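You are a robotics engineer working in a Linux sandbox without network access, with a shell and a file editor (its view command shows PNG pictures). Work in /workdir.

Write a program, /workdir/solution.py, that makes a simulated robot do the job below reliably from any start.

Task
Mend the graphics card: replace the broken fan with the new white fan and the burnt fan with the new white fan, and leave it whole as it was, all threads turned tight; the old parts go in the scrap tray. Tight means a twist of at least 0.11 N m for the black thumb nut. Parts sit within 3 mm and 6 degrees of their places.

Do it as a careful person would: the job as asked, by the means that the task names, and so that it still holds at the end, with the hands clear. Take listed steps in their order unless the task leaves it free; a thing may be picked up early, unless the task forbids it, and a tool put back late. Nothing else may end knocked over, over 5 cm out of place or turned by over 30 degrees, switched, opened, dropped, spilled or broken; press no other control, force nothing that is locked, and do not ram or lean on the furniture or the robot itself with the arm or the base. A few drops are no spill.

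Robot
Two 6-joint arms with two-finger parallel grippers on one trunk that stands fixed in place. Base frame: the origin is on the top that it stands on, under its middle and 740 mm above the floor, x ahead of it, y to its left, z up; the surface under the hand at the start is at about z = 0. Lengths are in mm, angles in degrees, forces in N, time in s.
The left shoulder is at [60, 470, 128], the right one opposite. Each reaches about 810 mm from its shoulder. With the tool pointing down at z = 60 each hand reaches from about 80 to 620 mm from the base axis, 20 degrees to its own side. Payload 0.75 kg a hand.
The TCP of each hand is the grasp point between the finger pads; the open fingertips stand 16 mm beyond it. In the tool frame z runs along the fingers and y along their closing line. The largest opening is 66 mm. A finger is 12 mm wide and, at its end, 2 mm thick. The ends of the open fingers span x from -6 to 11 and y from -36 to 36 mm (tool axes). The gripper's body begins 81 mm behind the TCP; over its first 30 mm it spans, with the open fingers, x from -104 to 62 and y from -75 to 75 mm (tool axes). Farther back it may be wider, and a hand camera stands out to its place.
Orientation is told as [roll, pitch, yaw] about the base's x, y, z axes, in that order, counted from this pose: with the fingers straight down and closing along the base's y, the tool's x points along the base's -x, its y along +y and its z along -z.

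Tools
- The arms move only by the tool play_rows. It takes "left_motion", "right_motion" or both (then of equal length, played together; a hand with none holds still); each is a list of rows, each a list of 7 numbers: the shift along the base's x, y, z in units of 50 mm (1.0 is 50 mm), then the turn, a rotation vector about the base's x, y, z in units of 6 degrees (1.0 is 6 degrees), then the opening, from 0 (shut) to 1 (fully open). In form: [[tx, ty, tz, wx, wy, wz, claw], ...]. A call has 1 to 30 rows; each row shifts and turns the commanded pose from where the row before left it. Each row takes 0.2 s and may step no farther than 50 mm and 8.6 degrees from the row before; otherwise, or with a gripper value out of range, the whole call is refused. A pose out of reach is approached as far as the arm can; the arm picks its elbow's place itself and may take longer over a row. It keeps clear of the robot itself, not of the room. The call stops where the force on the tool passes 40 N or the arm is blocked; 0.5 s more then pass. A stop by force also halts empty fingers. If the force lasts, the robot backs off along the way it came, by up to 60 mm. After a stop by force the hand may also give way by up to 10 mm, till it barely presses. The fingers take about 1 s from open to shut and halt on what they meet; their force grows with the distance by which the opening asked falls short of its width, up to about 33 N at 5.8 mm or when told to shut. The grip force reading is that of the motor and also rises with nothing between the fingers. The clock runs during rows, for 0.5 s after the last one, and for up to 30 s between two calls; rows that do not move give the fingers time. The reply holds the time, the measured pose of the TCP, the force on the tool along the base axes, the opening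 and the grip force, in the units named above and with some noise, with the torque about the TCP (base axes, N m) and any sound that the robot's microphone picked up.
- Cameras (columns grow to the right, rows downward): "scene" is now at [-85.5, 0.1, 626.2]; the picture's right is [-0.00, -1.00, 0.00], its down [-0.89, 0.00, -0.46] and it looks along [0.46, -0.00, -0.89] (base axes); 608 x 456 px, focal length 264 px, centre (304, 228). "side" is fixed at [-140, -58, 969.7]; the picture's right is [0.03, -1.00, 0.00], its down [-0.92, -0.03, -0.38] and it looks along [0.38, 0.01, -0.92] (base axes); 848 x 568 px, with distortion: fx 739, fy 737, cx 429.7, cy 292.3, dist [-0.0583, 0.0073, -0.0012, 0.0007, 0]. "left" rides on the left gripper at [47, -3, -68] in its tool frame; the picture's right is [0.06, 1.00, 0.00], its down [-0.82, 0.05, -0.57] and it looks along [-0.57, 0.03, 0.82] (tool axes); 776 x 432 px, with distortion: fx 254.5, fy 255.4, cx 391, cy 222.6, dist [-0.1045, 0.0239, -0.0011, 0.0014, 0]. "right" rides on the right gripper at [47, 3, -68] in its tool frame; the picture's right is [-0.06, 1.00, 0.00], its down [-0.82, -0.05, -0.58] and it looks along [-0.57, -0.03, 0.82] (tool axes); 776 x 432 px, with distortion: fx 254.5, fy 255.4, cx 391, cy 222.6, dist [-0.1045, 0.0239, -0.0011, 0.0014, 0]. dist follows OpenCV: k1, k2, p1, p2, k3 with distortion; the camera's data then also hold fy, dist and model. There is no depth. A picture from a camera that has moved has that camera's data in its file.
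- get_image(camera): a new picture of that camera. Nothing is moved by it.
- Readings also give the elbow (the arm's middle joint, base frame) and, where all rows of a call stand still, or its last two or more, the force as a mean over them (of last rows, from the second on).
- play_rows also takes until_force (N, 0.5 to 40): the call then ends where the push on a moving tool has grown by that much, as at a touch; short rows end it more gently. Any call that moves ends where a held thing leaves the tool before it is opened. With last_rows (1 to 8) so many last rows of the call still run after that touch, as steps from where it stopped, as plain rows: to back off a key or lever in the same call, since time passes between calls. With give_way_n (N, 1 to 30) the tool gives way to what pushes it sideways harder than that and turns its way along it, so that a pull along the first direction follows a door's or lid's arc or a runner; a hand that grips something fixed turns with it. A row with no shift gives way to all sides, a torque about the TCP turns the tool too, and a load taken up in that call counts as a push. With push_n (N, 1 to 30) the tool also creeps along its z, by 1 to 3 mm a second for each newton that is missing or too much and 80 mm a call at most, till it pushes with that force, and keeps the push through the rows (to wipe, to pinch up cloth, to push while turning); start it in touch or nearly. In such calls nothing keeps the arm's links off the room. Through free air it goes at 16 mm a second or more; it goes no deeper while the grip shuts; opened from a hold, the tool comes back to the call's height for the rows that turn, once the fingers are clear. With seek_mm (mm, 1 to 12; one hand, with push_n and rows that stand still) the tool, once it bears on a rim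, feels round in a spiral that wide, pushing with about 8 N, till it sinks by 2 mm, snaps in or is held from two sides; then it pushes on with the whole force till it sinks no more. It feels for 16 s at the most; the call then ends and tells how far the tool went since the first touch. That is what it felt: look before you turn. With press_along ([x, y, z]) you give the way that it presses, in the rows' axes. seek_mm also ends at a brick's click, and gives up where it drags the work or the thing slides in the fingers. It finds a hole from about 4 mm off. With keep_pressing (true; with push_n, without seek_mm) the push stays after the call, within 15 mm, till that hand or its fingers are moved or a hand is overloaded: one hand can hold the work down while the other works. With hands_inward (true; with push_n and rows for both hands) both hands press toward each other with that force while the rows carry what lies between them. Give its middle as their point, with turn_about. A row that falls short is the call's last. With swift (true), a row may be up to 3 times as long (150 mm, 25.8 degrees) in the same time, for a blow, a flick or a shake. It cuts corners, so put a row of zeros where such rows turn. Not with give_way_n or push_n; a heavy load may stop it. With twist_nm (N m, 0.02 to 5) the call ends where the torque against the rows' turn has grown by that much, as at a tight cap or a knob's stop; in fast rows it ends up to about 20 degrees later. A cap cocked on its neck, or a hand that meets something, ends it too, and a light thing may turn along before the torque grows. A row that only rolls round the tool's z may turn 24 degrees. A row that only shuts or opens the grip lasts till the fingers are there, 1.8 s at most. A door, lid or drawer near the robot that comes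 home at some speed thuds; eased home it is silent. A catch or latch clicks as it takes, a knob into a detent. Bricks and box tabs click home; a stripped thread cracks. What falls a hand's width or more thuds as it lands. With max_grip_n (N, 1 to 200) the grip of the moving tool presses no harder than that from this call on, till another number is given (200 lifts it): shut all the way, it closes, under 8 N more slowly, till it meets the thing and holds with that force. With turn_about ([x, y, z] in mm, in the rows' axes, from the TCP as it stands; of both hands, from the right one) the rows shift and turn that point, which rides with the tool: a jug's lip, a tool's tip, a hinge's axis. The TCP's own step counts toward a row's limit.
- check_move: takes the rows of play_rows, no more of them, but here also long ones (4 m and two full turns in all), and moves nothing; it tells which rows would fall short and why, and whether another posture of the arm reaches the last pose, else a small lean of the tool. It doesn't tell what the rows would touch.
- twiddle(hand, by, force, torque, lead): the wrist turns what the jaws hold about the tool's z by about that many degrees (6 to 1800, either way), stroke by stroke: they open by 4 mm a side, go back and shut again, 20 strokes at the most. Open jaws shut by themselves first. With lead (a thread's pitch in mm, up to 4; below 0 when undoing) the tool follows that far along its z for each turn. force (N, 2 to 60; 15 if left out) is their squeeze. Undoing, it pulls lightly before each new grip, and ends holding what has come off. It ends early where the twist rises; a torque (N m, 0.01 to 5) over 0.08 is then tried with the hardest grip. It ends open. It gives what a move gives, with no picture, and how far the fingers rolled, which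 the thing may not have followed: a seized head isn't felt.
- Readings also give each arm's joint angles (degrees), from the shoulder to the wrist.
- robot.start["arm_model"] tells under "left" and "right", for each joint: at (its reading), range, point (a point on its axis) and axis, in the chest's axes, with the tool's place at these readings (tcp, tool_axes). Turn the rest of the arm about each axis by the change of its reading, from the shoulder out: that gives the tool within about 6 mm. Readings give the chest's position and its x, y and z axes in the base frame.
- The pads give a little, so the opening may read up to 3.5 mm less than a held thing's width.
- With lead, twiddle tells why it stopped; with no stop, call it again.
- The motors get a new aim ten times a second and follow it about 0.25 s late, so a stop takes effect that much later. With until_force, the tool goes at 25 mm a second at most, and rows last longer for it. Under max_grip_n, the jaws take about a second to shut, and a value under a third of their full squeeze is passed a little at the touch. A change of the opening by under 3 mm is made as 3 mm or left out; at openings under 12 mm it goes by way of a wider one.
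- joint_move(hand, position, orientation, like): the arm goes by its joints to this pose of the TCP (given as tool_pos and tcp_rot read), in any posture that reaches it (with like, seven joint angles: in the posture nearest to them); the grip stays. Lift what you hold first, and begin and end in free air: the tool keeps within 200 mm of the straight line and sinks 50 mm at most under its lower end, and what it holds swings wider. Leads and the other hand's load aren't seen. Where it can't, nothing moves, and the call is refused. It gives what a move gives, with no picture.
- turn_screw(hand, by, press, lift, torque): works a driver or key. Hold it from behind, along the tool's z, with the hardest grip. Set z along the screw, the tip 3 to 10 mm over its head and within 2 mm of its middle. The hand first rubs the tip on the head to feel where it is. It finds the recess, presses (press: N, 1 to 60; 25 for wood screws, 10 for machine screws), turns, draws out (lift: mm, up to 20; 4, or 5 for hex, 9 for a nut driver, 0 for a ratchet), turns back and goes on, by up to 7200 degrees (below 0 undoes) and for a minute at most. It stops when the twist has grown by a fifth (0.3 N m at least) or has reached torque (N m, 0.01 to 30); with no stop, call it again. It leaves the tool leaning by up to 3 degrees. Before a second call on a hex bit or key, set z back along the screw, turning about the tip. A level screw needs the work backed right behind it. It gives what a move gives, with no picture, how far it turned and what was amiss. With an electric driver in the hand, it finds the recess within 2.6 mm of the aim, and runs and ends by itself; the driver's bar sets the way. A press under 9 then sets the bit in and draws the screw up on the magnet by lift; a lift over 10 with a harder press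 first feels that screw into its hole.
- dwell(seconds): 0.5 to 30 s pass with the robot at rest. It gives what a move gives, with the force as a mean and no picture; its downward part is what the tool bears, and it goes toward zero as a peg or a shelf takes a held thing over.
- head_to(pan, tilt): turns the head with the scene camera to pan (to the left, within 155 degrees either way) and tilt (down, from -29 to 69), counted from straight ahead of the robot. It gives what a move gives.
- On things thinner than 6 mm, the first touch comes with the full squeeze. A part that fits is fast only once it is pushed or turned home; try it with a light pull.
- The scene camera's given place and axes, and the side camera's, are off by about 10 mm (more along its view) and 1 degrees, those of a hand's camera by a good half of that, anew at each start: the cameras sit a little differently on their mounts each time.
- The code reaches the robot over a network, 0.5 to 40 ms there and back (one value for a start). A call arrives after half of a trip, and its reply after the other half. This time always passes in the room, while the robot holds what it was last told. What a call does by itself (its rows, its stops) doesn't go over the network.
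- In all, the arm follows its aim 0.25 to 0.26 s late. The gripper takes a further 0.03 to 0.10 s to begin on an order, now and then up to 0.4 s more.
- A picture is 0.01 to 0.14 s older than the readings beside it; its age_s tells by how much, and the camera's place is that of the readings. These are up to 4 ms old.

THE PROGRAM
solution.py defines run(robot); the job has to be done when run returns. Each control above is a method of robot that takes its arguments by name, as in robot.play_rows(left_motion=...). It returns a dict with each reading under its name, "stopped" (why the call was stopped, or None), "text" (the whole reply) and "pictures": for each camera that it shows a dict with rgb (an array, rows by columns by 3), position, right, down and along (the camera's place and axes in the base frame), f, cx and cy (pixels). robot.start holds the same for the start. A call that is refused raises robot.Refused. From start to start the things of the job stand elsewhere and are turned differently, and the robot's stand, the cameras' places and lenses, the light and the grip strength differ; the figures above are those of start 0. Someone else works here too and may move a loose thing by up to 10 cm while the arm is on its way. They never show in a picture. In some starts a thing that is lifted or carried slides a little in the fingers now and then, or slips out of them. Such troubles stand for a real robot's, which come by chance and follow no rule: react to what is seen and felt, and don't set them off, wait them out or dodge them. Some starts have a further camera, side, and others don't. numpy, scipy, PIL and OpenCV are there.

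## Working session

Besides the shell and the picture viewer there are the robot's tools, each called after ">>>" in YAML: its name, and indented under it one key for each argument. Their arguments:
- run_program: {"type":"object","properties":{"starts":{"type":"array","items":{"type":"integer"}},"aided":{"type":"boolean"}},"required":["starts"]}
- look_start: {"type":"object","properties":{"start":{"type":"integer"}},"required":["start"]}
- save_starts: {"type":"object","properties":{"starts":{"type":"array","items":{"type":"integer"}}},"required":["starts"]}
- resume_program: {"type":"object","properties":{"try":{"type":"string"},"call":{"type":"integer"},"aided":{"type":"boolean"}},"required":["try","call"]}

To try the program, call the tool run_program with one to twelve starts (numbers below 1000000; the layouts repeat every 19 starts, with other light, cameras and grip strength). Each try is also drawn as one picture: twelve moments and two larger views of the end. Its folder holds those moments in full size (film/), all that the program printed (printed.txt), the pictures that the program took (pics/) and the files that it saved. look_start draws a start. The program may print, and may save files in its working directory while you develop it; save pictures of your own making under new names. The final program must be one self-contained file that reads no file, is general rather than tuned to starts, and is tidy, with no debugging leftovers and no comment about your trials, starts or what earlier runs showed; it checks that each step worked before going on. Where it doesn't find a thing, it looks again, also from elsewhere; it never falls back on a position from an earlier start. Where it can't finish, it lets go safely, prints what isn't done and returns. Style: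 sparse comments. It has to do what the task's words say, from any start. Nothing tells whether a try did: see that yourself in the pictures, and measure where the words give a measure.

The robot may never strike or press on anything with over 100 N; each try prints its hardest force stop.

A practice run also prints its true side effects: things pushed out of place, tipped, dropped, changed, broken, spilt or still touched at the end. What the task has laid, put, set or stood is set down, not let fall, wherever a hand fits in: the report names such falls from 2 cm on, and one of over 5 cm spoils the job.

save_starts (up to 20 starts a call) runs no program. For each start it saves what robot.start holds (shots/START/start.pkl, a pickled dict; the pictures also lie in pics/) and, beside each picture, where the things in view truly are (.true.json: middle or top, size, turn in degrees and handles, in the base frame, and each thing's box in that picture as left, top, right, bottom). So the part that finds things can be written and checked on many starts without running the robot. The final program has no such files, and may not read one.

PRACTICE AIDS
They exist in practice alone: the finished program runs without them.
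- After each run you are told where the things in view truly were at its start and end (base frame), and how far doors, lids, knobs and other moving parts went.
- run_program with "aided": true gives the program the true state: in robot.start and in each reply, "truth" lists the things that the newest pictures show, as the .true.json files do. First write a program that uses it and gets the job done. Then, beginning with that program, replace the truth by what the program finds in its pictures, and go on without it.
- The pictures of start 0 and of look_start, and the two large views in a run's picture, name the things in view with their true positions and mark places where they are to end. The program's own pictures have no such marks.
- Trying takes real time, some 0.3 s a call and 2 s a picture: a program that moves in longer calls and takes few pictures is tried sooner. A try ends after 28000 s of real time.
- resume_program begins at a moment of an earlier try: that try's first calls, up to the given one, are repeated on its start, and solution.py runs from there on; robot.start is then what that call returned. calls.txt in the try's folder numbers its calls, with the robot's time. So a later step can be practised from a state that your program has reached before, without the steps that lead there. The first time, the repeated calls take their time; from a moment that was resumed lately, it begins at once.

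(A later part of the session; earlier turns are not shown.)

```bash
cd /workdir; cat src/c_things.py
```

```text
# ---------------------------------------------------------------- the things

def band(distance, inner, outer):
    """Template: 1 inside a shape and -1 in a band round it."""
    return 1. * (distance < 0) - ((distance > inner) & (distance < outer))


def screw_edges(view, fans):
    E = np.vstack([ring([x, y, 12], 1.9, 1, 10) for x in (-20.5, 20.5) for y in (-20.5, 20.5)])
    return view.rgb.mean(2), np.vstack([moved(T, E) for T in fans])


def screw_template(x, y):
    return 1. * (np.hypot(abs(x) - 20.5, abs(y) - 20.5) < 1.2)


class Thing:
    """near and far: patterns for a hand's camera and the head's, as (height, radius, evidence, template).

    home is a part's pose in the card's frame, and like_turn the angle between its possible grips.
    """
    period, like_turn, step, turn_step, turn_limit = 180, 180, 2., 2, 25
    spread, fallen_spread = (20, 20, 1.5, .3, .3, 10), (20, 20, 20, 10, 10, 10)
    starts, reaches = [(0, 0)], (12, 8, 5, 3, 2)
    least, least_share, likeness, in_sight = 50, .7, .55, .25
    play, reaches_held, least_held = (3, .5, 3, .7, 5, .7), (10, 6, 3, 2), 40
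    pad, room, shifts, leans, scrap = 3, 14, [0], [0], False

    def __init__(self, name, home=None, seated=True):
        self.name, self.home, self.seated = name, home, seated and home is not None
        self.T, self.fallen, self.overturned, self.handled, self.failed_grips = None, False, False, False, []

    @property
    def far(self):
        return self.near

    def trust(self, view, X):
        return .2 if self.overturned else 1

    def turns(self, limit):
        n = int(min(limit, self.period / 2) / self.turn_step)
        return np.arange(-n, n + 1) * self.turn_step

    def grip(self, yaw, pitch=0, shift=0, rise=0):
        """The tool's pose in the thing's frame when it holds the thing."""
        return flat(0, 0, 0, yaw) @ down([shift, 0, self.grip_z + rise + abs(pitch) / 25], 0, pitch) @ flat(-self.pad, 0, -TIP)

    def lose(self, T):
        self.T, self.seated, self.fallen = flat(*T[:2, 3], 0, heading(T)), False, True

    def landings(self):
        """Rounds of guesses at a fallen thing's height and tilt: flat, then propped up; or aloft in the other hand."""
        if slant(self.T) > 60:
            return [[self.T @ flat(0, 0, z) for z in (-12, 0, 12)]]
        tilts = [rot(angle * axis) for angle in (14, 28) for axis in ring(0, 1, n=8)[:, :3]]
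        return [[pose(R, [*self.T[:2, 3], z]) @ flat(0, 0, 0, heading(self.T)) for R in turns for z in heights]
                for turns, heights in (([np.eye(3)], range(0, 76, 12)), (tilts, (4, 14, 54, 66)))]


class Shroud(Thing):
    size, width, grip_z = (108, 29, 9), 58, 1.8
    shifts, leans = [0, -30, 30, -60, 60, -90, 90], [0, -20, 20]
    near = (9, 125, lambda rgb, step: redness(rgb),
            lambda x, y: band(np.maximum(box(x, y, 107, 28), 23 - np.hypot(np.minimum(abs(x), abs(abs(x) - 58)), y)), 3, 12))

    def edges(self, view, X):
        z = 2.5 if self.overturned else 9
        E = np.vstack([line([s * 108, a, z], [s * 108, a + 13, z], [s, 0, 0]) for s in (-1, 1) for a in (-25, 12)]
                      + [ring([x, 0, z], 22, -1) for x in SEATS])
        sides = silhouette(X, 108, 29, 9, 4)
        return [(view.rgb @ RED, np.vstack([sides[sides[:, 7] != 0], E[facing(X, E) < 3]]))]

    def trust(self, view, X):
        """Overturned, it shows the shaded insides of its walls as grooves."""
        grooved = False
        for side in (-1, 1):
            rgb, seen = view.read(X, np.array([[-90, -85, -32, -26, 26, 32, 85, 90]]).T, side * np.arange(17, 31), 9)
            red = (rgb @ RED)[seen.all(1)].sum(0)
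            banks = np.minimum(np.maximum.accumulate(red), np.maximum.accumulate(red[::-1])[::-1])
            grooved |= (banks - red).max() > .06 * red.max()
        return 1 if grooved == self.overturned else .2


class Fan(Thing):
    """Seen by the four screws in its top or, when overturned, by its outline and struts."""
    size, width, grip_z, shifts = (25, 25, 12), 50, 3.5, [0, -14, 14]
    period, like_turn, turn_limit, in_sight = 90, 90, 45, .6
    spread = (20, 20, 4, 1.5, 1.5, 10)
    reaches_held, least_held = (8, 5, 3, 2), 18
    least = property(lambda self: 40 if self.overturned else 24)
    least_share = property(lambda self: .8 if self.overturned else .7)
    likeness = property(lambda self: .4 if self.scrap else .6)
    step = property(lambda self: 1.5 if self.overturned else .7)
    turn_step = property(lambda self: 6 if self.overturned else 3)
    reaches = property(lambda self: (8, 6, 4, 3, 2, 2) if self.overturned else (4, 3, 2, 2))

    @property
    def near(self):
        if not self.overturned:
            return 12, 32, dotness, screw_template
        return (12, 46, lambda rgb, step: -brightness(rgb),
                lambda x, y: band(box(x, y, 24, 24), 4, 9) * (np.hypot(x, y) > 22) - (not self.scrap) * (np.hypot(x, y) < 19))

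    @property
    def far(self):
        if not self.scrap:
            return 12, 30, lambda rgb, step: np.log(rgb.min(-1) + 15) / 1.5, lambda x, y: band(np.hypot(x, y) - 13, 9, 14)
        return 8, 46, lambda rgb, step: -brightness(rgb), lambda x, y: band(np.hypot(x, y) - 27, 10, 18) * (np.hypot(x, y) > 12)

    def edges(self, view, X):
        if not self.overturned:
            return [screw_edges(view, [np.eye(4)])]
        strut = np.vstack([line([2.5, s * 1.5, 12], [17.5, s * 1.5, 12], [0, s, 0], 2.5) for s in (-1, 1)])
        struts = [moved(flat(0, 0, 0, angle), strut) for angle in range(0, 360, 90) if not self.scrap]
        return [(-40 * brightness(view.rgb), np.vstack([silhouette(X, *self.size, 2), *struts]))]


def around(view, X, radii, z):
    a = np.radians(np.arange(0, 360, 5.))
    r = np.array(radii, float)[:, None]
    return (a,) + view.read(X, r * np.cos(a), r * np.sin(a), z)


def printed(view, X):
    """Whether the place lies on white paper, such as the leaflet with its pictures of parts."""
    blue = blueness(view.rgb)
    bench = np.median(view.rgb[blue > np.median(blue)].min(-1))
    return (around(view, X, [50, 70, 90], 0)[1].min(-1) > 2 * bench).mean() > .35


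def hub_colour(view, X):
    return np.median(around(view, X, [7.5], 11.5)[1][0], 0)


def blade_phase(view, X):
    """Direction of one of the seven blades, in the fan's frame."""
    a, rgb, _ = around(view, X, [13, 15, 17, 19], 7)
    light = np.clip(rgb.mean(-1) / np.percentile(rgb.mean(-1), 50), 0, 1).mean(0)
    return np.degrees(np.angle((light * np.exp(7j * a)).sum())) / 7


class Nut(Thing):
    size, width, grip_z = (9, 9, 18), 18, 6.5
    period, like_turn, step, pad, room = 0, 15, 1., 0, 13
    turned = 0
    spread, fallen_spread = (20, 20, 2, .05, .05, .05), (20, 20, 8, .05, .05, .05)
    starts, reaches = [(0, 0), *ring(0, 4.5, n=6)[:, :2], *ring(0, 9, n=12)[:, :2]], (5, 3, 2, 2)
    least, least_share, likeness = 18, .6, .85
    play, reaches_held, least_held = (2, .3, 2, .3, .5, .3), (8, 5, 3, 2), 8
    near = (13, 22, lambda rgb, step: -brightness(rgb), lambda x, y: band(np.hypot(x, y) - 8, 6, 12))

    def landings(self):
        return [[flat(*self.T[:2, 3], z) for z in (0, 66)]]

    def edges(self, view, X):
        rings = np.array([ring([0, 0, z], r) for r, z in ((8.8, 18), (8.8, 6), (7, 0))])
        eye = inv(X)[:3, 3]
        out = ((rings[..., :2] - eye[:2]) * rings[..., 6:8]).sum(-1) / (eye[2] - rings[..., 2])
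        return [(-view.rgb.max(2), rings[out.argmax(0), np.arange(rings.shape[1])])]


class Tray(Thing):
    size = (85, 55, 28)
    reaches = (24, 12, 8, 5, 3, 2)
    near = (14, 122, lambda rgb, step: redness(rgb), lambda x, y: band(box(x, y, 82, 52), 8, 20))

    def edges(self, view, X):
        return [(100 * redness(view.rgb), silhouette(X, *self.size, 8))]


class Card(Thing):
    """The card in its clamp, seen by its shroud or, when that is off, by the fans in their seats."""
    size = (145, 60, 81)
    spread = (20, 20, .1, .03, .03, 10)

    def __init__(self):
        super().__init__('graphics card')
        self.shroud = Shroud('shroud', flat(0, 0, SHROUD_Z))
        self.nuts = [Nut('thumb nut', flat(x, 0, NUT_Z)) for x in STUDS]
        self.fans = [Fan('fan', flat(x, 0, SEAT_Z)) for x in SEATS]

    parts = property(lambda self: [self.shroud, *self.nuts, *self.fans])
    seats = property(lambda self: [fan.home for fan in self.fans if fan.seated])
    covered = property(lambda self: self.shroud.seated)
    step = property(lambda self: 2. if self.covered else .8)
    turn_step = property(lambda self: 2 if self.covered else 1)
    reaches = property(lambda self: (16, 10, 6, 3, 2) if self.covered else (4, 3, 2, 2))
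    least = property(lambda self: 40 if self.covered else 30)
    likeness = property(lambda self: .55 if self.covered else .8)

    @property
    def near(self):
        if self.covered:
            return (NUT_Z,) + Shroud.near[1:]
        return SEAT_Z + 12, 86, dotness, lambda x, y: sum(screw_template(x - seat[0, 3], y) for seat in self.seats)

    @property
    def far(self):
        if self.covered:
            return self.near
        return (SEAT_Z, 140, lambda rgb, step: ramp(-blueness(rgb), -.1, -.02) - redness(rgb),
                lambda x, y: band(box(x, y, 105, 26), 16, 30))

    def edges(self, view, X):
        if self.covered:
            return [(channel, moved(self.shroud.home, E)) for channel, E in self.shroud.edges(view, X @ self.shroud.home)]
        side = line([-2.4, 5, 60], [2.4, 5, 60], [0, 1, 0], 1.2)
        E = np.vstack([moved(flat(x, 0, 0, a), side) for x in STUDS for a in range(0, 360, 60)])
        brass = view.rgb @ np.float32([.5, .5, -1])
        return [screw_edges(view, self.seats), (brass, E[facing(X, E) < 0])]
```

```bash
cd /workdir; cat src/d_arm.py
```

```text
# ---------------------------------------------------------------- the arms

def finger_edges(width):
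    E = np.vstack([line([8.54, 2.16, 14], [15.74, 18, -22], [1, 0, .5], 1.6),
                   line([6.5, .04, 15.12], [.5, -.06, 14.9], [0, -.2, 1], .75),
                   line([-2.23, .15, 13], [-23.28, 6.02, -45], [-1, 0, 0], 2)])
    E[:, 1] += width / 2
    return np.vstack([E, E * np.tile([1, -1, 1], 3)])


def camera_mount(view, given, width):
    """The hand camera's true pose in the tool's frame, from the fingers in its picture."""
    E, light = finger_edges(width), view.rgb.max(2)
    soft = cv2.GaussianBlur(np.clip(light, 40, 100), (0, 0), 2)
    across = view.normals(inv(given), E)[1]
    shifts = np.array(list(itertools.product(range(-12, 13), range(-12, 13), range(-20, 21, 2))))
    uv = view.project(apply(inv(given), E[:, :3]) - shifts[:, None])
    best = shifts[(sample(soft, uv + 3 * across) - sample(soft, uv - 3 * across)).mean(1).argmax()]
    x, _, _, share = fit(view, lambda x: inv(given @ twist(x)), lambda *_: [(-light, E)],
                         np.diag([6, 6, 10, .75, .75, .75]) ** 2, (6, 3, 2, 2), np.r_[best, 0, 0, 0])
    return given @ twist(x), share


def about_pads(x):
    return flat(0, 0, 10) @ twist(x) @ flat(0, 0, -10)


def polyline(points):
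    return np.vstack([np.linspace(a, b, 8) for a, b in zip(points, points[1:])])


def round_trunk(A, B):
    """Corners that keep the way between two poses off the trunk."""
    gaps = np.hypot(*np.linspace(A[:2, 3], B[:2, 3]).T)
    if gaps.min() > min(170, gaps[0], gaps[-1]) - 5:
        return []
    x = np.clip(max(A[0, 3], B[0, 3]), 140, 170)
    return [flat(x - P[0, 3], 0) @ P for P in (A, B) if P[0, 3] < x - 10]


class Chain:
    """An arm's kinematics."""

    def __init__(self, start, hand):
        model, chest = start['arm_model'][hand], np.array(start['chest position'])
        self.zero = np.array(model['at'])[JOINTS]
        self.points = np.array(model['point'])[JOINTS] + chest
        self.axes = np.array(model['axis'])[JOINTS]
        self.axes /= np.linalg.norm(self.axes, axis=1)[:, None]
        self.tool = pose(Rotation.from_matrix(np.array(model['tool_axes']).T).as_matrix(), model['tcp'] + chest)

    def links(self, q):
        turns = [pose(R, p - R @ p) for p, R in zip(self.points, rot(self.axes * (q - self.zero)[:, None]))]
        return np.array(list(itertools.accumulate(turns, np.matmul)))

    def fk(self, q):
        return self.links(q)[-1] @ self.tool

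    def jacobian(self, q, ahead=0.):
        links = self.links(q)
        axes = np.einsum('nij,nj->ni', links[:, :3, :3], self.axes)
        points = np.einsum('nij,nj->ni', links[:, :3, :3], self.points) + links[:, :3, 3]
        point = apply(links[-1] @ self.tool, [0, 0, ahead])
        return np.vstack([np.radians(np.cross(axes, point - points)).T, axes.T])

    def ik(self, T, q):
        for _ in range(60):
            step = np.linalg.solve(self.jacobian(q), diff(T, self.fk(q)))
            q = q + step / max(1, abs(step).max() / 12)
            if abs(step).max() < 1e-3:
                return q
        raise Trouble('a pose is out of reach')


class Arm:
    """Moves one arm in true poses.

    The joints' offsets from their readings are estimated from the pictures, together with the pose of the
    thing looked at. Their sag and friction are learned as the arm moves, and the aim leads them by that much.
    """
    FRICTION = np.array([.36, .68, .35, .06, .06, .4])
    SCATTER = np.array([.1, .12, .18, .08, .08, .15])

    def __init__(self, robot, hand):
        self.robot, self.hand = robot, hand
        self.chain = Chain(robot.start, hand)
        self.shoulder = self.chain.points[1]
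        self.read(robot.start)
        self.command, self.aim, self.opening = self.reading, self.q, 1.
        self.drag = np.c_[np.zeros(6), self.FRICTION]
        self.drag_P = np.array([np.diag(s) ** 2 for s in zip([.15, .4, .3, .1, .1, .15], [.1, .2, .1, 0, 0, .12])])
        self.offsets, self.q_seen = np.zeros(6), self.q
        self.P = np.diag([1, 1.5, 1.5, 2.5, 2.5, 3] + [0] * 6) ** 2
        self.subject = self.held = self.hold = self.view = None
        self.in_step, self.busy = False, False
        self.given_mount = self.mount = inv(self.reading) @ View(robot.start['pictures'][hand]).T
        self.clockwise = -np.sign(self.chain.jacobian(self.q)[5, 5])

    def read(self, reply):
        self.position, self.angles = reply[self.hand + '_tool_pos'], reply[self.hand + '_tcp_rot']
        self.joints = reply[self.hand + '_joint angles']
        self.reading = pose(Rotation.from_euler('xyz', self.angles, degrees=True).as_matrix() @ DOWN, self.position)
        self.q = self.chain.ik(self.reading, np.array(self.joints)[JOINTS])
        self.width = reply[self.hand + '_grip_width']
        self.torque = -np.dot(reply[self.hand + '_moment'], self.reading[:3, 2])
        self.r = reply  #dev

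    def at(self):
        return self.chain.fk(self.q + self.offsets)

    # Reach

    def stretch(self, T):
        return np.linalg.norm(apply(T, [0, 0, -HAND]) - self.shoulder)

    def outward(self, T):
        way = (T[:3, 3] - self.shoulder) * [1, 1, 0]
        return way / np.linalg.norm(way)

    def bearing(self, T):
        return np.degrees(np.arctan2(*self.outward(T)[1::-1]))

    def handy_yaw(self, T, period):
        """Of the frame's like turns, the one that twists the wrist least."""
        twisted = heading(T) - self.bearing(T)
        return wrap(twisted, period) - twisted

    def cramp(self, T):
        """How much too near the gripper's body comes to the arm's own foot or to the trunk, or the forearm to the trunk."""
        x, y, _ = apply(inv(T), [[*self.shoulder[:2], T[2, 3] + 95], [0, 0, T[2, 3] + 95]]).T
        forearm = np.hypot(*np.linspace(self.shoulder, apply(T, [0, 0, -HAND]))[:, :2].T).min()
        return max(0, 95 - forearm, *[100, 40] - np.hypot(np.maximum(abs(x + 21) - 83, 0), np.maximum(abs(y) - 75, 0)))

    def within_reach(self, T):
        axis = np.cross(self.outward(T), [0, 0, 1])
        leaned = (pose(rot(axis * angle) @ T[:3, :3], T[:3, 3]) for angle in range(60))
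        return next((L for L in leaned if self.stretch(L) <= REACH + 4), T)

    # Commands

    def sync(self):
        """Makes the commanded pose known again, as it is not at first, after a stop or after falling short."""
        self.command, self.aim, self.in_step = self.reading, self.q, False
        with contextlib.suppress(self.robot.Refused):
            self.read(self.robot.joint_move(hand=self.hand, position=self.position, orientation=self.angles, like=self.joints))
            self.in_step = True
        self.drag_P[:, 0, 0] += .15 ** 2

    def play(self, aims, opening=None):
        self.opening = self.opening if opening is None else opening
        rows, start, here = [], self.q, self.at()
        for aim in aims:
            step = diff(self.chain.fk(aim), self.command)
            most = 8.2 if (aim - self.aim)[:5].any() else 23.6
            n = int(max(np.linalg.norm(step[:3]) / 48, np.linalg.norm(step[3:]) / most)) + 1
            rows += [(step / n / [50, 50, 50, 6, 6, 6]).tolist() + [float(self.opening)]] * n
            self.command, self.aim = self.chain.fk(aim), aim
        stopped = None
        while rows and not stopped:
            reply = self.robot.play_rows(**{self.hand + '_motion': rows[:30]})
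            self.read(reply)
            rows, stopped = rows[30:], reply['stopped']
            dev_reply(self, reply)  #dev
        self.drag_P[:, 0, 0] += (.006 * abs(self.q - start)[:5].max()) ** 2
        if stopped:
            self.command, self.aim, self.in_step = self.reading, self.q, False
        if self.held and self.width < self.held.width - 5:
            lost, self.held = self.held, None
            lost.lose((self.at() if stopped else here) @ self.hold)
            self.subject = None
            raise Trouble(f'the {lost.name} slipped out of the fingers')
        if stopped:
            raise Trouble(stopped)

    def lead(self, q, way=0):
        sag = self.chain.jacobian(q)[2] * [0, .11, .14, 0, 0, 0]
        return sag + self.drag[:, 0] + way * self.drag[:, 1]

    def learn(self, way, freed=False):
        miss = self.aim - self.q - self.lead(self.q, way)
        if not self.in_step or abs(miss).max() > 2:
            return
        for j in np.flatnonzero((abs(way) > .99) | WRIST & freed):
            h, P = np.array([1, way[j]]), self.drag_P[j]
            P[0, 0] += (.3 * self.SCATTER[j]) ** 2
            gain = P @ h / (h @ P @ h + self.SCATTER[j] ** 2)
            self.drag[j] += gain * miss[j]
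            P -= np.outer(gain, h @ P)

    def grip(self, opening):
        self.play([self.aim], opening)

    def relax(self):
        self.play([self.q + self.lead(self.q)])

    def roll(self, by):
        self.play(np.linspace(self.aim, self.aim + [0, 0, 0, 0, 0, by * self.clockwise], int(abs(by) / 23.5) + 2)[1:])

    def roll_to(self, angle):
        self.roll(angle - self.aim[5] * self.clockwise)

    def move(self, *goals, step=35., opening=None):
        """Straight lines through free air; the last joint takes its own way so that it stays in range."""
        q, aims, arm = self.q + self.offsets, [], np.array([1, 1, 1, 1, 1, 0])
        for goal in goals:
            end = self.chain.ik(goal, q)
            end[5] = np.clip(wrap(end[5]), -172, 172)
            start, spin = self.chain.fk(q * arm), np.array([q[5], end[5]])
            d = diff(self.chain.fk(end * arm), start)
            turn = d[3:] + [0, 0, self.clockwise * (spin[0] - spin[1])]
            n = int(max(np.linalg.norm(d[:3]) / step, np.linalg.norm(turn) / 7.5)) + 1
            for s in np.arange(1, n + 1) / n:
                p = self.chain.ik(pose(rot(d[3:] * s) @ start[:3, :3], start[:3, 3] + d[:3] * s), q * arm)
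                p[5] += spin @ [1 - s, s]
                way, q = np.clip((p - q) / .05, -1, 1), p
                aims.append(q - self.offsets + self.lead(q - self.offsets, way))
        self.play(aims + aims[-1:], opening)
        if (abs(self.aim - self.q)[:5] > [2, 3, 3, 1, 1]).any():
            dev('   FELL SHORT', self.aim - self.q)  #dev
            self.sync()
        else:
            self.learn(way)

    def swing(self, T, opening=None):
        """For turning the hand from down to level and back, where the forearm rolls a long way."""
        here = self.at()
        d = diff(T, here)
        self.move(*[pose(rot(d[3:] * s) @ here[:3, :3], here[:3, 3] + d[:3] * s) for s in np.arange(1, 15) / 14], opening=opening)

    def beside_middle(self):
        side = np.sign(self.shoulder[1])
        return down([MEETING[0], side * 200, MEETING[2]], -90 * side)

    def travel(self, T, opening=None):
        if slant(self.at()) > 55:
            self.move(self.at() @ flat(0, 0, -35), step=12)
            self.swing(self.beside_middle())
        here, goals = self.at(), [T]
        if apart(here, T) > 25 or np.linalg.norm(diff(here, T)[3:]) > 20:
            start, end = (up(P, max(0, TRAVEL_Z - P[2, 3])) for P in (here, T))
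            goals = [P for P in (start, *round_trunk(start, end), end) if not np.allclose(P, here) and not np.allclose(P, T)] + goals
        self.move(*map(self.within_reach, goals), opening=opening)

    # Fine moves

    def nudge(self, dq, rows=2, shake=False):
        """A small step of the joints; a shake of the last one frees the wrist, which then needs no lead."""
        sticky = ~(WRIST & shake)
        way = np.sign(dq) * (abs(dq) > [.01, .01, .01, .02, .02, .15]) * sticky
        half = self.drag[:, 1] / 2
        resting = np.clip(self.aim - self.q - self.lead(self.q), -half, half) * (way == 0) * sticky
        aims = self.q + self.lead(self.q + dq, way) + resting + np.outer(np.linspace(0, 1, rows) if rows > 2 else (1, 1), dq)
        aims[0, 5] += 1.5 * shake
        self.play(aims)
        return way

    def settle(self, T, side=.6, height=1., tilt=1., yaw=.5):
        """Brings the fingertips to the pose, leaving as many of the sticky joints alone as it can."""
        weights, tips = np.array([20, 20, 1 / height, 1 / tilt, 1 / tilt, 10]), flat(0, 0, TIP)
        for attempt in range(12):
            miss, J = diff(T @ tips, self.at() @ tips), self.chain.jacobian(self.q + self.offsets, TIP)
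            for large in ([], [1], [0], [2], [0, 1], [1, 2], [0, 2], [0, 1, 2]):
                used, dq = large + [3, 4, 5], np.zeros(6)
                dq[used] = np.linalg.lstsq(weights[:, None] * J[:, used], weights * miss, rcond=None)[0]
                left = miss - J @ dq
                if max(abs(left[2]) / height, np.hypot(*left[3:5]) / tilt) < 1 + (attempt / 7) ** 2 and np.hypot(*left[:2]) < .1:
                    break
            if not large and np.hypot(*miss[:2]) < side and abs(miss[5]) < yaw:
                break
            if abs(dq).max() > 4:
                self.move(T, step=15)
            else:
                q0 = self.q  #dev
                self.learn(self.nudge(dq, shake=True), freed=True)
                if VERBOSE: dev('      nudge', miss, dq, self.q - q0 - dq)  #dev
        dev('   settle', attempt, -diff(T @ tips, self.at() @ tips))  #dev
        miss = diff(T @ tips, self.at() @ tips)
        if np.linalg.norm(miss[:3]) > 4 or abs(miss[5]) > yaw + 3:
            raise Trouble('the hand does not get to its place')

    def plumb(self, q):
        """Joint step that lowers the fingertips straight by 1 mm, with the shoulder and the wrist alone."""
        dq, used = np.zeros(6), [1, 3, 4, 5]
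        dq[used] = np.linalg.solve(self.chain.jacobian(q, TIP)[np.ix_([0, 1, 2, 5], used)], [0, 0, -1, 0])
        return dq

    def above(self, T, by):
        """The pose from which sinking by that much leads to T."""
        q = self.chain.ik(T, self.q)
        return self.chain.fk(q - by * self.plumb(q - by / 2 * self.plumb(q)))

    def sink(self, by):
        """Returns the share of the way that the hand went."""
        q, before = self.q + self.offsets, apply(self.at(), [0, 0, TIP])[2]
        self.nudge(by * self.plumb(q + by / 2 * self.plumb(q)), 2 + int(abs(by) / 3))
        return (before - apply(self.at(), [0, 0, TIP])[2]) / by

    def give(self):
        """The way down that one degree of the shoulder makes: a measure for light pushes."""
        return 1 / abs(self.plumb(self.q)[1])

    def touch_down(self, limit, share=.65):
        floor = self.at()[2, 3] - limit
        while self.sink(self.give()) > share:
            if self.at()[2, 3] < floor:
                raise Trouble('nothing bears the part')

    def steer(self, T, shake=0.):
        """The shoulder's aim creeps down, to a light push at most, while the wrist keeps the fingertips over T.

        Returns whether something bears the hand.
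        """
        J, tips = self.chain.jacobian(self.q + self.offsets, TIP), flat(0, 0, TIP)
        miss, way = diff(T @ tips, self.at() @ tips)[[0, 1, 5]], np.zeros(6)
        way[1] = -np.sign(J[2, 1])

        def push():
            return (self.aim - self.q - self.lead(self.q, way))[1] * way[1]

        aim = self.aim + way * (np.clip(push() + .25, 0, .9) - push())
        dq = np.r_[0, 0, 0, .7 * np.linalg.solve(J[[0, 1, 5], 3:], miss)]
        sticky = np.sign(dq) * (abs(dq) > [0, 0, 0, .04, .04, .2]) * (not shake)
        aim = np.where(WRIST & ((sticky != 0) | bool(shake)), self.q + dq + self.lead(self.q, sticky), aim)
        self.play(aim + np.outer([shake, -shake, 0] if shake else [0, 0], np.arange(6) == 5))
        if VERBOSE: dev('      steer', miss, round(push(), 2), self.r[self.hand + '_ft_force'])  #dev
        return push() > .65

    def lift(self, by):
        goal = self.at()[2, 3] + by
        for _ in range(5):
            if self.at()[2, 3] < goal - 3:
                self.sink(self.at()[2, 3] - goal)
        return self.at()[2, 3] > goal - by / 2

    # Holding

    def grasp(self, thing, grip):
        """Shuts the fingers on a thing; grip is the pose meant for the tool in the thing's frame."""
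        self.grip(0)
        self.subject = None
        if abs(self.width + 1.5 - thing.width) > 2.5:
            raise Trouble(f'the fingers did not close on the {thing.name}')
        self.held, self.hold = thing, twist(diff(inv(self.at()) @ thing.T @ grip) * [1, 0, 1, 0, 1, 0]) @ inv(grip)
        thing.seated, thing.handled, thing.failed_grips = False, True, []

    def release(self, room):
        self.relax()
        thing, self.held, self.subject = self.held, None, None
        thing.T = self.at() @ self.hold
        self.grip(min(1, (thing.width + room) / 66))

    def carried(self):
        return self.at() @ self.hold

    # Seeing

    def snap(self):
        picture = self.robot.get_image(camera=self.hand)['pictures'][self.hand]
        dev_picture(self, picture)  #dev
        return View(picture)

    def picture(self, with_load=False):
        view, to_camera = self.snap(), inv(self.mount)
        rim = polyline(np.array([[-30, 8, -62], [-1.5, 0, 15], [8.4, 0, 15.2], [8.4, 1.8, 15.2], [18.5, 24, -36],
                                 [22, 45, -45], [20, 70, -60]]) + [0, self.width / 2, 0])
        for side in (1, -1):
            uv = view.project(apply(to_camera, rim * [1, side, 1]))
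            far = uv[-1, 0] + side * 600
            view.hide(np.vstack([uv, [far, uv[-1, 1]], [far, 900], [uv[0, 0], 900]]))
        if self.held and not with_load:
            loop = polyline(np.array([[1, 1, 0], [1, -1, 0], [-1, -1, 0], [-1, 1, 0], [1, 1, 0]]))
            for z in (0, .5, 1):
                view.hide(view.project(apply(to_camera @ self.hold, (loop + [0, 0, z]) * self.held.size)))
        return view

    def calibrate(self):
        self.mount, share = camera_mount(self.snap(), self.given_mount, self.width)
        dev('   mount', self.hand, diff(inv(self.given_mount) @ self.mount), share)  #dev
        return share > .6

    def seen(self, T):
        return inv(self.at() @ self.mount) @ T

    def refine(self, thing, T, start):
        """Fits the thing and the joints' offsets to the picture; returns merit, pose, offsets and covariance."""
        way = abs(self.q - self.q_seen)[:5].max()
        drift = np.r_[np.array([.06, .06, .06, .15, .15]) + .01 * way, .05 + .001 * way, .1, .1, 0, 0, 0, .02]
        x, P = np.r_[np.zeros(6), diff(inv(thing.T) @ T)], self.P + np.diag(drift ** 2)
        propped = thing.fallen and (slant(T) > 1 or T[2, 3] > 1)
        if thing is self.subject and np.hypot(*x[6:8]) < 8 and abs(x[11]) < 5:
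            T = thing.T
        else:
            T, spread = (T, thing.fallen_spread) if propped else (level(T), thing.spread)
            x, P = np.zeros(12), linalg.block_diag(P[:6, :6], np.diag(spread) ** 2)
        x[6:8] += start

        def place(x):
            return inv(self.chain.fk(self.q + self.offsets + x[:6]) @ self.mount) @ T @ twist(x[6:])

        x, P, count, share = fit(self.view, place, thing.edges, P, thing.reaches, x)
        doubt = np.trace(np.linalg.inv(np.linalg.inv(P)[6:, 6:])[:2, :2]) ** .5
        FITS.append((count, round(float(share), 2), round(float(doubt), 1)))  #dev
        sound = count >= thing.least and share > thing.least_share and doubt < 2.5
        merit = count * share ** 3 * sound * thing.trust(self.view, place(x)) * (1 - .1 * propped)
        return merit, T @ twist(x[6:]), self.offsets + x[:6], P

    def locate(self, thing, places, span, limit, allowed):
        leans, least = (thing.leans, .65) if len(places) > 1 else ([0], .45)
        found = [(score, T @ D) for T in places for score, D in
                 match(self.view, self.seen(T), thing.near, span, thing.turns(limit), thing.step, thing.in_sight)]
        found = sorted((item for item in found if item[0] > least and allowed(item[1])), key=lambda item: -item[0])
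        fits = [self.refine(thing, T @ twist([0, 0, 0, lean, 0, 0]), start)
                for _, T in found[:2 + min(len(places), 12)] for start in thing.starts for lean in leans]
        fits = [result for result in fits if result[0] and allowed(result[1])]
        dev_look(self, thing, found, fits)  #dev
        return [(*result, thing.overturned) for result in fits]

    def look(self, thing, span=40, allowed=lambda T: True):
        """Finds a thing near its last known place, lying anyhow if it fell; corrects its pose and the joints' offsets."""
        self.view, rounds, faces, limit = self.picture(), [[thing.T]], [thing.overturned], thing.turn_limit
        if thing.fallen and thing is not self.subject:
            rounds, faces, span, limit = thing.landings(), [not thing.overturned] + faces, span + 30, 90
        for places in rounds:
            fits = []
            for thing.overturned in faces:
                fits += self.locate(thing, places, span, limit, allowed)
            if fits:
                _, thing.T, self.offsets, self.P, thing.overturned = max(fits, key=lambda result: result[0])
                self.subject, self.q_seen = thing, self.q
                return True
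        return False

    def inspect(self):
        """Measures how the held thing sits in the fingers, where it may have slid or swung."""
        thing, view = self.held, self.picture(with_load=True)

        def fit_from(hold, start):
            x, _, count, share = fit(view, lambda x: inv(self.mount) @ about_pads(x) @ hold, thing.edges,
                                     np.diag(thing.play) ** 2, thing.reaches_held, np.array(start, float))
            FITS.append((count * share - np.linalg.norm(x), count, round(share, 2), x))  #dev
            return (count * share - np.linalg.norm(x)) * (count >= thing.least_held and share > .6), about_pads(x) @ hold

        for swings in ([0], [-12, 12, -24, 24, -36, 36]):
            fits = [fit_from(about_pads([0, 0, 0, 0, swing, 0]) @ self.hold, [dx, 0, dz, 0, 0, 0])
                    for swing in swings for dx in (0, -3, 3) for dz in (0, 4)]
            merit, hold = max(fits, key=lambda result: result[0])
            dev('   inspect', thing.name, swings, *max(FITS, key=lambda f: f[0])[1:]); FITS.clear()  #dev
            if merit > 0:
                self.hold = hold
                return
```

```bash
cd /workdir; sed -n 1,350p src/e_job.py
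```

```text
# ---------------------------------------------------------------- the job

class Job:
    def __init__(self, robot):
        self.robot = robot
        self.arms = [Arm(robot, 'left'), Arm(robot, 'right')]
        self.card, self.tray = Card(), Tray('scrap tray')
        self.old, self.new, self.spots, self.taken = {}, {}, {}, []
        self.card_from_head, self.clear, self.failures = None, None, 0

    # Moving about

    def park(self, arm):
        arm.travel(down([300, np.sign(arm.shoulder[1]) * 440, 240]))
        arm.busy = False

    def use(self, arm):
        for other in self.arms:
            if other.busy and other is not arm:
                self.park(other)
            other.busy = other is arm
        return arm

    def other(self, arm):
        return self.arms[arm is self.arms[0]]

    def nearest(self, T):
        return min(self.arms, key=lambda arm: np.linalg.norm(T[:3, 3] - arm.shoulder))

    def home_of(self, part):
        return level(self.card.T) @ part.home

    def place_of(self, thing):
        return self.home_of(thing) if thing.seated else thing.T if slant(thing.T) > 5 else level(thing.T)

    def near_end(self, arm):
        return -np.sign(arm.outward(self.card.T) @ self.card.T[:3, 0])

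    # Finding things

    def overview(self, turn=0):
        """A picture of the bench from the head, which looks from elsewhere at each turn."""
        self.use(None)
        if turn % 4 == 3 and 'side' in self.robot.start['pictures']:
            return View(self.robot.get_image(camera='side')['pictures']['side'])
        self.robot.head_to(pan=(0, 20, -20, 0)[turn % 4], tilt=(63, 60, 60, 68)[turn % 4])
        picture = self.robot.get_image(camera='scene')['pictures']['scene']
        dev_picture(None, picture)  #dev
        return View(picture)

    def others(self, thing):
        return [other for other in (self.tray, *self.card.parts) if other is not thing and (other.seated or other.T is not None)]

    def lookalikes(self, thing):
        """Where things are known to be that could be taken for this one."""
        if thing is self.card:
            return []
        kinds = (Tray, Shroud) if isinstance(thing, (Tray, Shroud)) else type(thing)
        return [self.place_of(other) for other in self.others(thing) if isinstance(other, kinds)]

    def candidates(self, thing, view, camera, centre, span):
        """Places that look like the thing from afar, the likeliest first."""
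        step = max(1.5, min(4, thing.size[1] / 10))
        found = match(view, inv(camera) @ centre, thing.far, span, thing.turns(50), step)
        dev('   candidates', thing.name, [(round(float(s), 2), (centre @ D)[:2, 3].round().tolist()) for s, D in found[:5]])  #dev
        found = [(score - apart(D, np.eye(4)) / 1500, centre @ D) for score, D in found if score > thing.likeness]
        return [T for _, T in sorted(found, key=lambda item: -item[0])
                if -120 < T[0, 3] < 420 and not printed(view, inv(camera) @ T)
                and all(apart(T, other) > 1.6 * thing.size[1] for other in self.lookalikes(thing))]

    def guesses(self, arm, thing, known):
        """Places to try for a thing: where it was, what the raised hand and the head make out, then all round."""
        yield known
        centre, turn = level(known), self.failures
        self.use(arm).travel(down([*centre[:2, 3], 250], arm.bearing(centre) + 15 * turn * arm.clockwise))
        yield from self.candidates(thing, arm.picture(), arm.at() @ arm.mount, centre, 130)[:1]
        view = self.overview(turn)
        yield from self.candidates(thing, view, view.T, centre, 130 + 70 * (turn + 1) * thing.fallen)[:2 + turn // 2]
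        for k in range(1, 10 if thing.fallen else 3):
            T = spiral(k + turn / 8, 55 if thing.fallen else 12) @ centre
            if np.hypot(*T[:2, 3]) > 130 and T[0, 3] < max(centre[0, 3], self.card.T[0, 3]) + 50:
                yield T

    def sight(self, arm, thing, stand, opening=None, close=False):
        """Takes the hand to a stand, given in the thing's frame, till it sees the thing from there."""
        def unclaimed(T):
            return all(apart(T, other) > 25 or T[2, 3] > other[2, 3] + 9 and not isinstance(thing, Nut)
                       for other in self.lookalikes(thing))

        known = thing.T
        try:
            for thing.T in [known] if close else self.guesses(arm, thing, known):
                for _ in range(3):
                    self.use(arm).travel(level(thing.T) @ stand, opening)
                    if not arm.look(thing, 12 if close else 40, unclaimed):
                        break
                    if apart(arm.at(), level(thing.T) @ stand) < 15:
                        known = thing.T
                        return
                arm.subject = None
            raise Trouble(f'the {thing.name} is not to be seen')
        finally:
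            thing.T = known

    def sight_card(self, arm, x, z=135.):
        """Looks at the card along its length, with the place x in the clear part of the picture."""
        yaw = arm.handy_yaw(self.card.T, 180)
        self.sight(arm, self.card, flat(x, 0, 0, yaw) @ down([12, 0, z]), None if arm.held else 1)

    def sight_home(self, arm, part):
        for z in (150, 115):
            self.sight_card(arm, .72 * part.home[0, 3], z)

    def sight_tray(self, arm):
        over = level(self.tray.T) @ flat(0, 0, 0, arm.handy_yaw(self.tray.T, 180))
        back = .5 * max(0, arm.stretch(over @ down([0, 0, 150])) - REACH)
        self.sight(arm, self.tray, inv(level(self.tray.T)) @ over @ down([-back, 0, 150]), 1)

    # Getting ready

    def wake(self, arm):
        arm.sync()
        arm.move(arm.within_reach(up(arm.at(), 20)), opening=1)
        self.park(arm)
        for yaw in (30, -30, 60):
            if arm.calibrate():
                return
            arm.roll(yaw)
        raise Trouble('the fingers are not to be seen')

    def survey(self):
        for turn in range(4):
            view = self.overview(turn)
            for thing in (self.card, self.tray):
                thing.T = next(iter(self.candidates(thing, view, view.T, flat(200, 0, 0, -90), 560)), None)
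                if thing.T is None:
                    break
            else:
                self.card_from_head = self.card.T
                return
        raise Trouble('the card and the scrap tray are not to be seen')

    def study_card(self):
        """Views from several places tell each arm's joint offsets; the hubs' colours tell the bad fans."""
        hubs = dict.fromkeys(self.card.fans, 0)
        for arm in sorted(self.arms, key=lambda arm: arm is self.nearest(self.home_of(self.card.nuts[0]))):
            for x, z in ((20, 200), (-30, 135), (90, 135), (50, 130)):
                self.sight_card(arm, x * self.near_end(arm), z)
            for fan in hubs:
                hubs[fan] += hub_colour(arm.view, arm.seen(self.home_of(fan)))
        burnt = min(hubs, key=lambda fan: hubs[fan].sum())
        broken = min(set(hubs) - {burnt}, key=lambda fan: blueness(hubs[fan]))
        dev('   hubs', list(hubs.values()), broken.home[0, 3], burnt.home[0, 3])  #dev
        self.old = {'broken': broken, 'burnt': burnt}
        for kind, fan in self.old.items():
            fan.name, fan.scrap = f'{kind} fan', True
            self.new[kind] = Fan('new fan', fan.home, seated=False)
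        self.card.fans += self.new.values()

    def spot_for(self, part, arm):
        """A clear place on the bench within the arm's easy reach, kept for the part."""
        if (part, arm) in self.spots:
            return self.spots[part, arm]
        (x, y), source, clear = BENCH, self.place_of(part), self.clear.copy()
        for thing, T in self.taken + [(other, self.place_of(other)) for other in self.others(part)]:
            clear &= box(*np.moveaxis(apply(inv(level(T)), np.stack([x, y, 0 * x], -1))[..., :2], -1, 0), *thing.size[:2]) > 0
        room = 4 * ndimage.distance_transform_edt(np.pad(clear, 1))[1:-1, 1:-1]
        reach = x - arm.shoulder[0] + 1j * (y - arm.shoulder[1])
        awkward = np.max([0 * x, 220 - abs(reach), abs(reach) - 470, 150 - np.hypot(x, y), x - self.card.T[0, 3]], 0)
        cost = awkward + np.hypot(x - source[0, 3], y - source[1, 3]) / 25
        options = []
        for yaw in range(-90, 90, 10):
            along = rot([0, 0, yaw])[:2, 0] * (part.size[0] - part.size[1]) / 4
            margin = np.min([ndimage.shift(room, s * along, order=1) for s in np.linspace(-1, 1, 7)], 0) - part.size[1]
            merit = np.minimum(margin, 45) - 200 * (margin < 14) - cost - abs(wrap(yaw - np.angle(reach, True), 180)) / 30
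            i = np.unravel_index(merit.argmax(), merit.shape)
            options.append((merit[i], margin[i], flat(x[i], y[i], 0, yaw)))
        _, margin, spot = max(options, key=lambda option: option[0])
        dev('   spot', part.name, arm.hand, round(margin), spot[:2, 3], round(heading(spot)))  #dev
        if margin < 14:
            raise Trouble(f'there is no room for the {part.name}')
        self.taken.append((part, spot))
        return self.spots.setdefault((part, arm), spot)

    def arm_for(self, part):
        return self.nearest(self.home_of(part))

    def make_room(self):
        view = self.overview(self.failures)
        rgb, seen = view.read(inv(view.T) @ flat(*(self.card_from_head - self.card.T)[:2, 3]), *BENCH, 0)
        blue = blueness(cv2.GaussianBlur(rgb, (0, 0), .7))
        self.clear, self.spots, self.taken = seen & (blue > .4 * np.percentile(blue, 70)), {}, [(self.card, self.card.T)]
        for part in (self.card.shroud, *self.card.nuts):
            self.spot_for(part, self.arm_for(part))

    # Picking up and setting down

    def turned_for(self, arm, part, grip, target):
        """The like turn of the target at which the fingers close across it, with the wrist least twisted."""
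        yaw = round(heading(grip) / part.like_turn) * part.like_turn
        return target @ flat(0, 0, 0, arm.handy_yaw(target, 180 if part.period else 1) - yaw)

    def blocked(self, part, tool):
        """How many points of the open hand would run into something else."""
        half = min(33, (part.width + part.room) / 2)
        points = apply(tool, [[x, side * y, z] for side in (-1, 1) for xs, y, z in (
            ((-5, 3, 11), half + 3, TIP), ((-12, 15), half + 14, -15), ((-20, 18), half + 24, -36),
            ((-104, -20, 62), 75, -81), ((-104, 62), 25, -81)) for x in xs])

        def inside(T, half_x, half_y, top):
            x, y, z = apply(inv(T), points).T
            return (box(x, y, half_x, half_y) < 0) & (z < top)

        hit = points[:, 2] < -1
        for size in ((145, 60, 10), (135, 27, 26), (110, 32, SEAT_Z)):
            hit |= inside(self.card.T, *size)
        for other in self.others(part):
            hollow = inside(self.tray.T, 76, 46, 28) & (other is self.tray)
            hit |= inside(self.place_of(other), *other.size) & ~hollow
        return hit.sum()

    def hindrance(self, arm, part, tool):
        failed = sum(apart(tool, T) < 10 and abs(wrap(heading(tool) - heading(T), 180)) < 20 for T in part.failed_grips)
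        return 3 * arm.cramp(tool) + 100 * self.blocked(part, tool) + 120 * failed

    def plan(self, part, source, target, arms, same_way=False):
        """The cost, the arm and the grip that best suit both the part's place and its target."""
        options = []
        places = itertools.product(part.shifts, (0, 3)) if part.fallen else [(0, 0)]
        for arm, yaw, (shift, rise) in itertools.product(arms, range(0, 360, part.like_turn), places):
            goal = self.turned_for(arm, part, part.grip(yaw), target)
            for pitch in range(-39, 40, 3):
                grip = part.grip(yaw, pitch, shift, rise)
                twisted = abs(wrap(heading(source @ grip) - arm.bearing(source)))
                cost = (abs(pitch) + slant(source @ grip)) / 2 + twisted / 10 + 5 * max(0, twisted - 150)
                cost += 5 * sum(max(0, arm.stretch(up(T @ grip, 12)) - REACH) for T in (source, goal))
                options.append((cost + abs(shift) / 3 + 5 * rise + 50 * (same_way and not np.allclose(goal, target)), arm, grip))
        best = np.inf, None, None
        for cost, arm, grip in sorted(options, key=lambda option: option[0]):
            if cost < best[0]:
                best = min(best, (cost + self.hindrance(arm, part, source @ grip), arm, grip), key=lambda option: option[0])
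        dev('   plan', round(best[0]), best[1].hand, 'yaw', round(heading(best[2])), 'pitch', round(slant(best[2])), best[2][:2, 3].round())  #dev
        return best

    def come_over(self, arm, part):
        if part.seated:
            return self.sight_card(arm, np.clip(part.home[0, 3], -72, 72) if self.card.covered else 0)
        yaw = arm.handy_yaw(part.T, part.period or 1)
        self.sight(arm, part, flat(0, 0, 0, yaw) @ down([10, 0, 115 + 20 * part.fallen]), 1)
        if part in self.card.nuts and apart(part.T, self.home_of(part)) < 5:
            part.seated, part.fallen = True, False
            raise Trouble('the thumb nut is on its stud')
        if part in self.new.values() and not part.fallen:
            turns = [part.T @ flat(0, 0, 0, angle) for angle in (0, 90, 180, -90)]
            part.T, arm.subject = min(turns, key=lambda T: abs(blade_phase(arm.view, arm.seen(T)))), None

    def enclose(self, arm, part, place, grip):
        """Brings the open fingers round a part, along its own vertical."""
        hover, goal = part.size[2] - part.grip_z + 6, place @ grip
        if slant(place):
            arm.settle(place @ up(grip, hover), side=1, height=2)
            arm.move(goal, step=4)
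        else:
            arm.settle(arm.above(goal, hover), side=1, height=2)
            if arm.sink(hover) < .6:
                raise Trouble(f'the fingers meet something beside the {part.name}')
        arm.settle(goal)

    def take(self, arm, part, grip):
        stand, opening = up(grip, part.size[2] - part.grip_z + 18), min(1, (part.width + part.room) / 66)
        if part.seated:
            self.sight(arm, self.card, part.home @ stand, opening, close=True)
            part.T = self.home_of(part)
        else:
            part.failed_grips.append(self.place_of(part) @ grip)
            self.sight(arm, part, inv(level(part.T)) @ self.place_of(part) @ stand, opening, close=True)
        self.enclose(arm, part, self.place_of(part), grip)
        arm.grasp(part, grip)
        if not arm.lift(20):
            arm.release(part.room)
            part.lose(part.T)
            raise Trouble(f'the {part.name} is stuck')

    def holder(self, part):
        return next((self.use(arm) for arm in self.arms if arm.held is part), None)

    def draw_clear(self, arm, shroud):
        """Shut fingers in one of its holes draw the shroud to where it can be gripped."""
        place, options = self.place_of(shroud), []
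        for x, y in ((0, 30), (0, -30), (60, 0), (-60, 0), (50, 25), (50, -25), (-50, 25), (-50, -25)):
            goal = level(shroud.T) @ flat(x, y, -shroud.T[2, 3])
            outline = apply(inv(self.card.T) @ goal, [[x, y, 0] for x in range(-108, 109, 27) for y in (-27, 27)])
            overlap = np.maximum(0, -box(*outline.T[:2], *self.card.size[:2])).sum()
            options.append((self.plan(shroud, goal, goal, [arm])[0] + 3 * overlap + np.hypot(x, y) / 10, goal))
        goal = min(options, key=lambda option: option[0])[1]
        way = (goal - place)[:3, 3] * [1, 1, 0]
        pull = flat(*way * (1 + 17 / np.linalg.norm(way)))
        hooks = [flat(*apply(place, [x, 0, 2]), heading(place) + yaw) @ shroud.grip(0) for x in SEATS for yaw in (0, 180)]
        hook = min(hooks, key=lambda T: 3 * (arm.cramp(T) + arm.cramp(pull @ T)) + max(0, arm.stretch(T) - REACH)
                   + apart(T, place) / 4 + abs(wrap(heading(T) - arm.bearing(T))) / 10)
        dev('   draw', way, diff(inv(place) @ hook))  #dev
        arm.travel(up(hook, 25), opening=0)
        arm.settle(hook, side=3, height=1.5, tilt=3, yaw=5)
        arm.move(up(pull @ hook, -hook[2, 3] + TIP + 4), step=8)
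        shroud.lose(goal)
        arm.subject = None
        arm.lift(30)

    def turn_over(self, giver):
        """The hands meet level above the bench, where the other one takes the part by its top."""
        part, taker = giver.held, self.other(giver)
        side, had = np.sign(giver.shoulder[1]), inv(giver.hold)
        yaw = round(heading(had) / part.like_turn) * part.like_turn
        giver.travel(giver.beside_middle())
        giver.inspect()
        giver.swing(down(MEETING, -90 * side, -90) @ inv(part.grip(yaw)) @ inv(giver.hold))
        part.T, part.overturned = giver.carried() @ twist([0, 0, part.size[2], 180, 0, 0]), False
        crossed = part is not self.card.shroud
        facing_it = down(MEETING, 90 * side, -90) @ flat(0, 0, 0, 90 * side * crossed)
        along = had[0, 3] - np.copysign(35, had[0, 3])
        grip = min((flat(along * (not crossed), 0) @ part.grip(yaw) for yaw in range(0, 360, part.like_turn)),
                   key=lambda grip: np.linalg.norm(diff(part.T @ grip, facing_it)[3:]))
        taker.busy, taker.subject = True, None
        try:
            taker.travel(taker.beside_middle(), opening=min(1, (part.width + part.room) / 66))
            for back in (60, 30):
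                taker.swing(part.T @ up(grip, back))
                if not taker.look(part, 0 if back > 30 else 12):
                    raise Trouble(f'the other hand does not see the {part.name}')
                if part.overturned:
                    return giver
            self.enclose(taker, part, part.T, grip)
            taker.grasp(part, grip)
        finally:
            if not taker.held:
                part.overturned = not part.overturned
                self.use(giver)
        giver.held = None
        giver.grip(1)
        return self.use(taker)

    def recover(self, part):
        """Lays a fallen part on a clear place, the right way up."""
        arm = self.holder(part)
        if not arm:
            def best_of(arms):
                return self.plan(part, self.place_of(part), self.place_of(part), arms)

            arm = self.nearest(part.T)
            self.come_over(arm, part)
```

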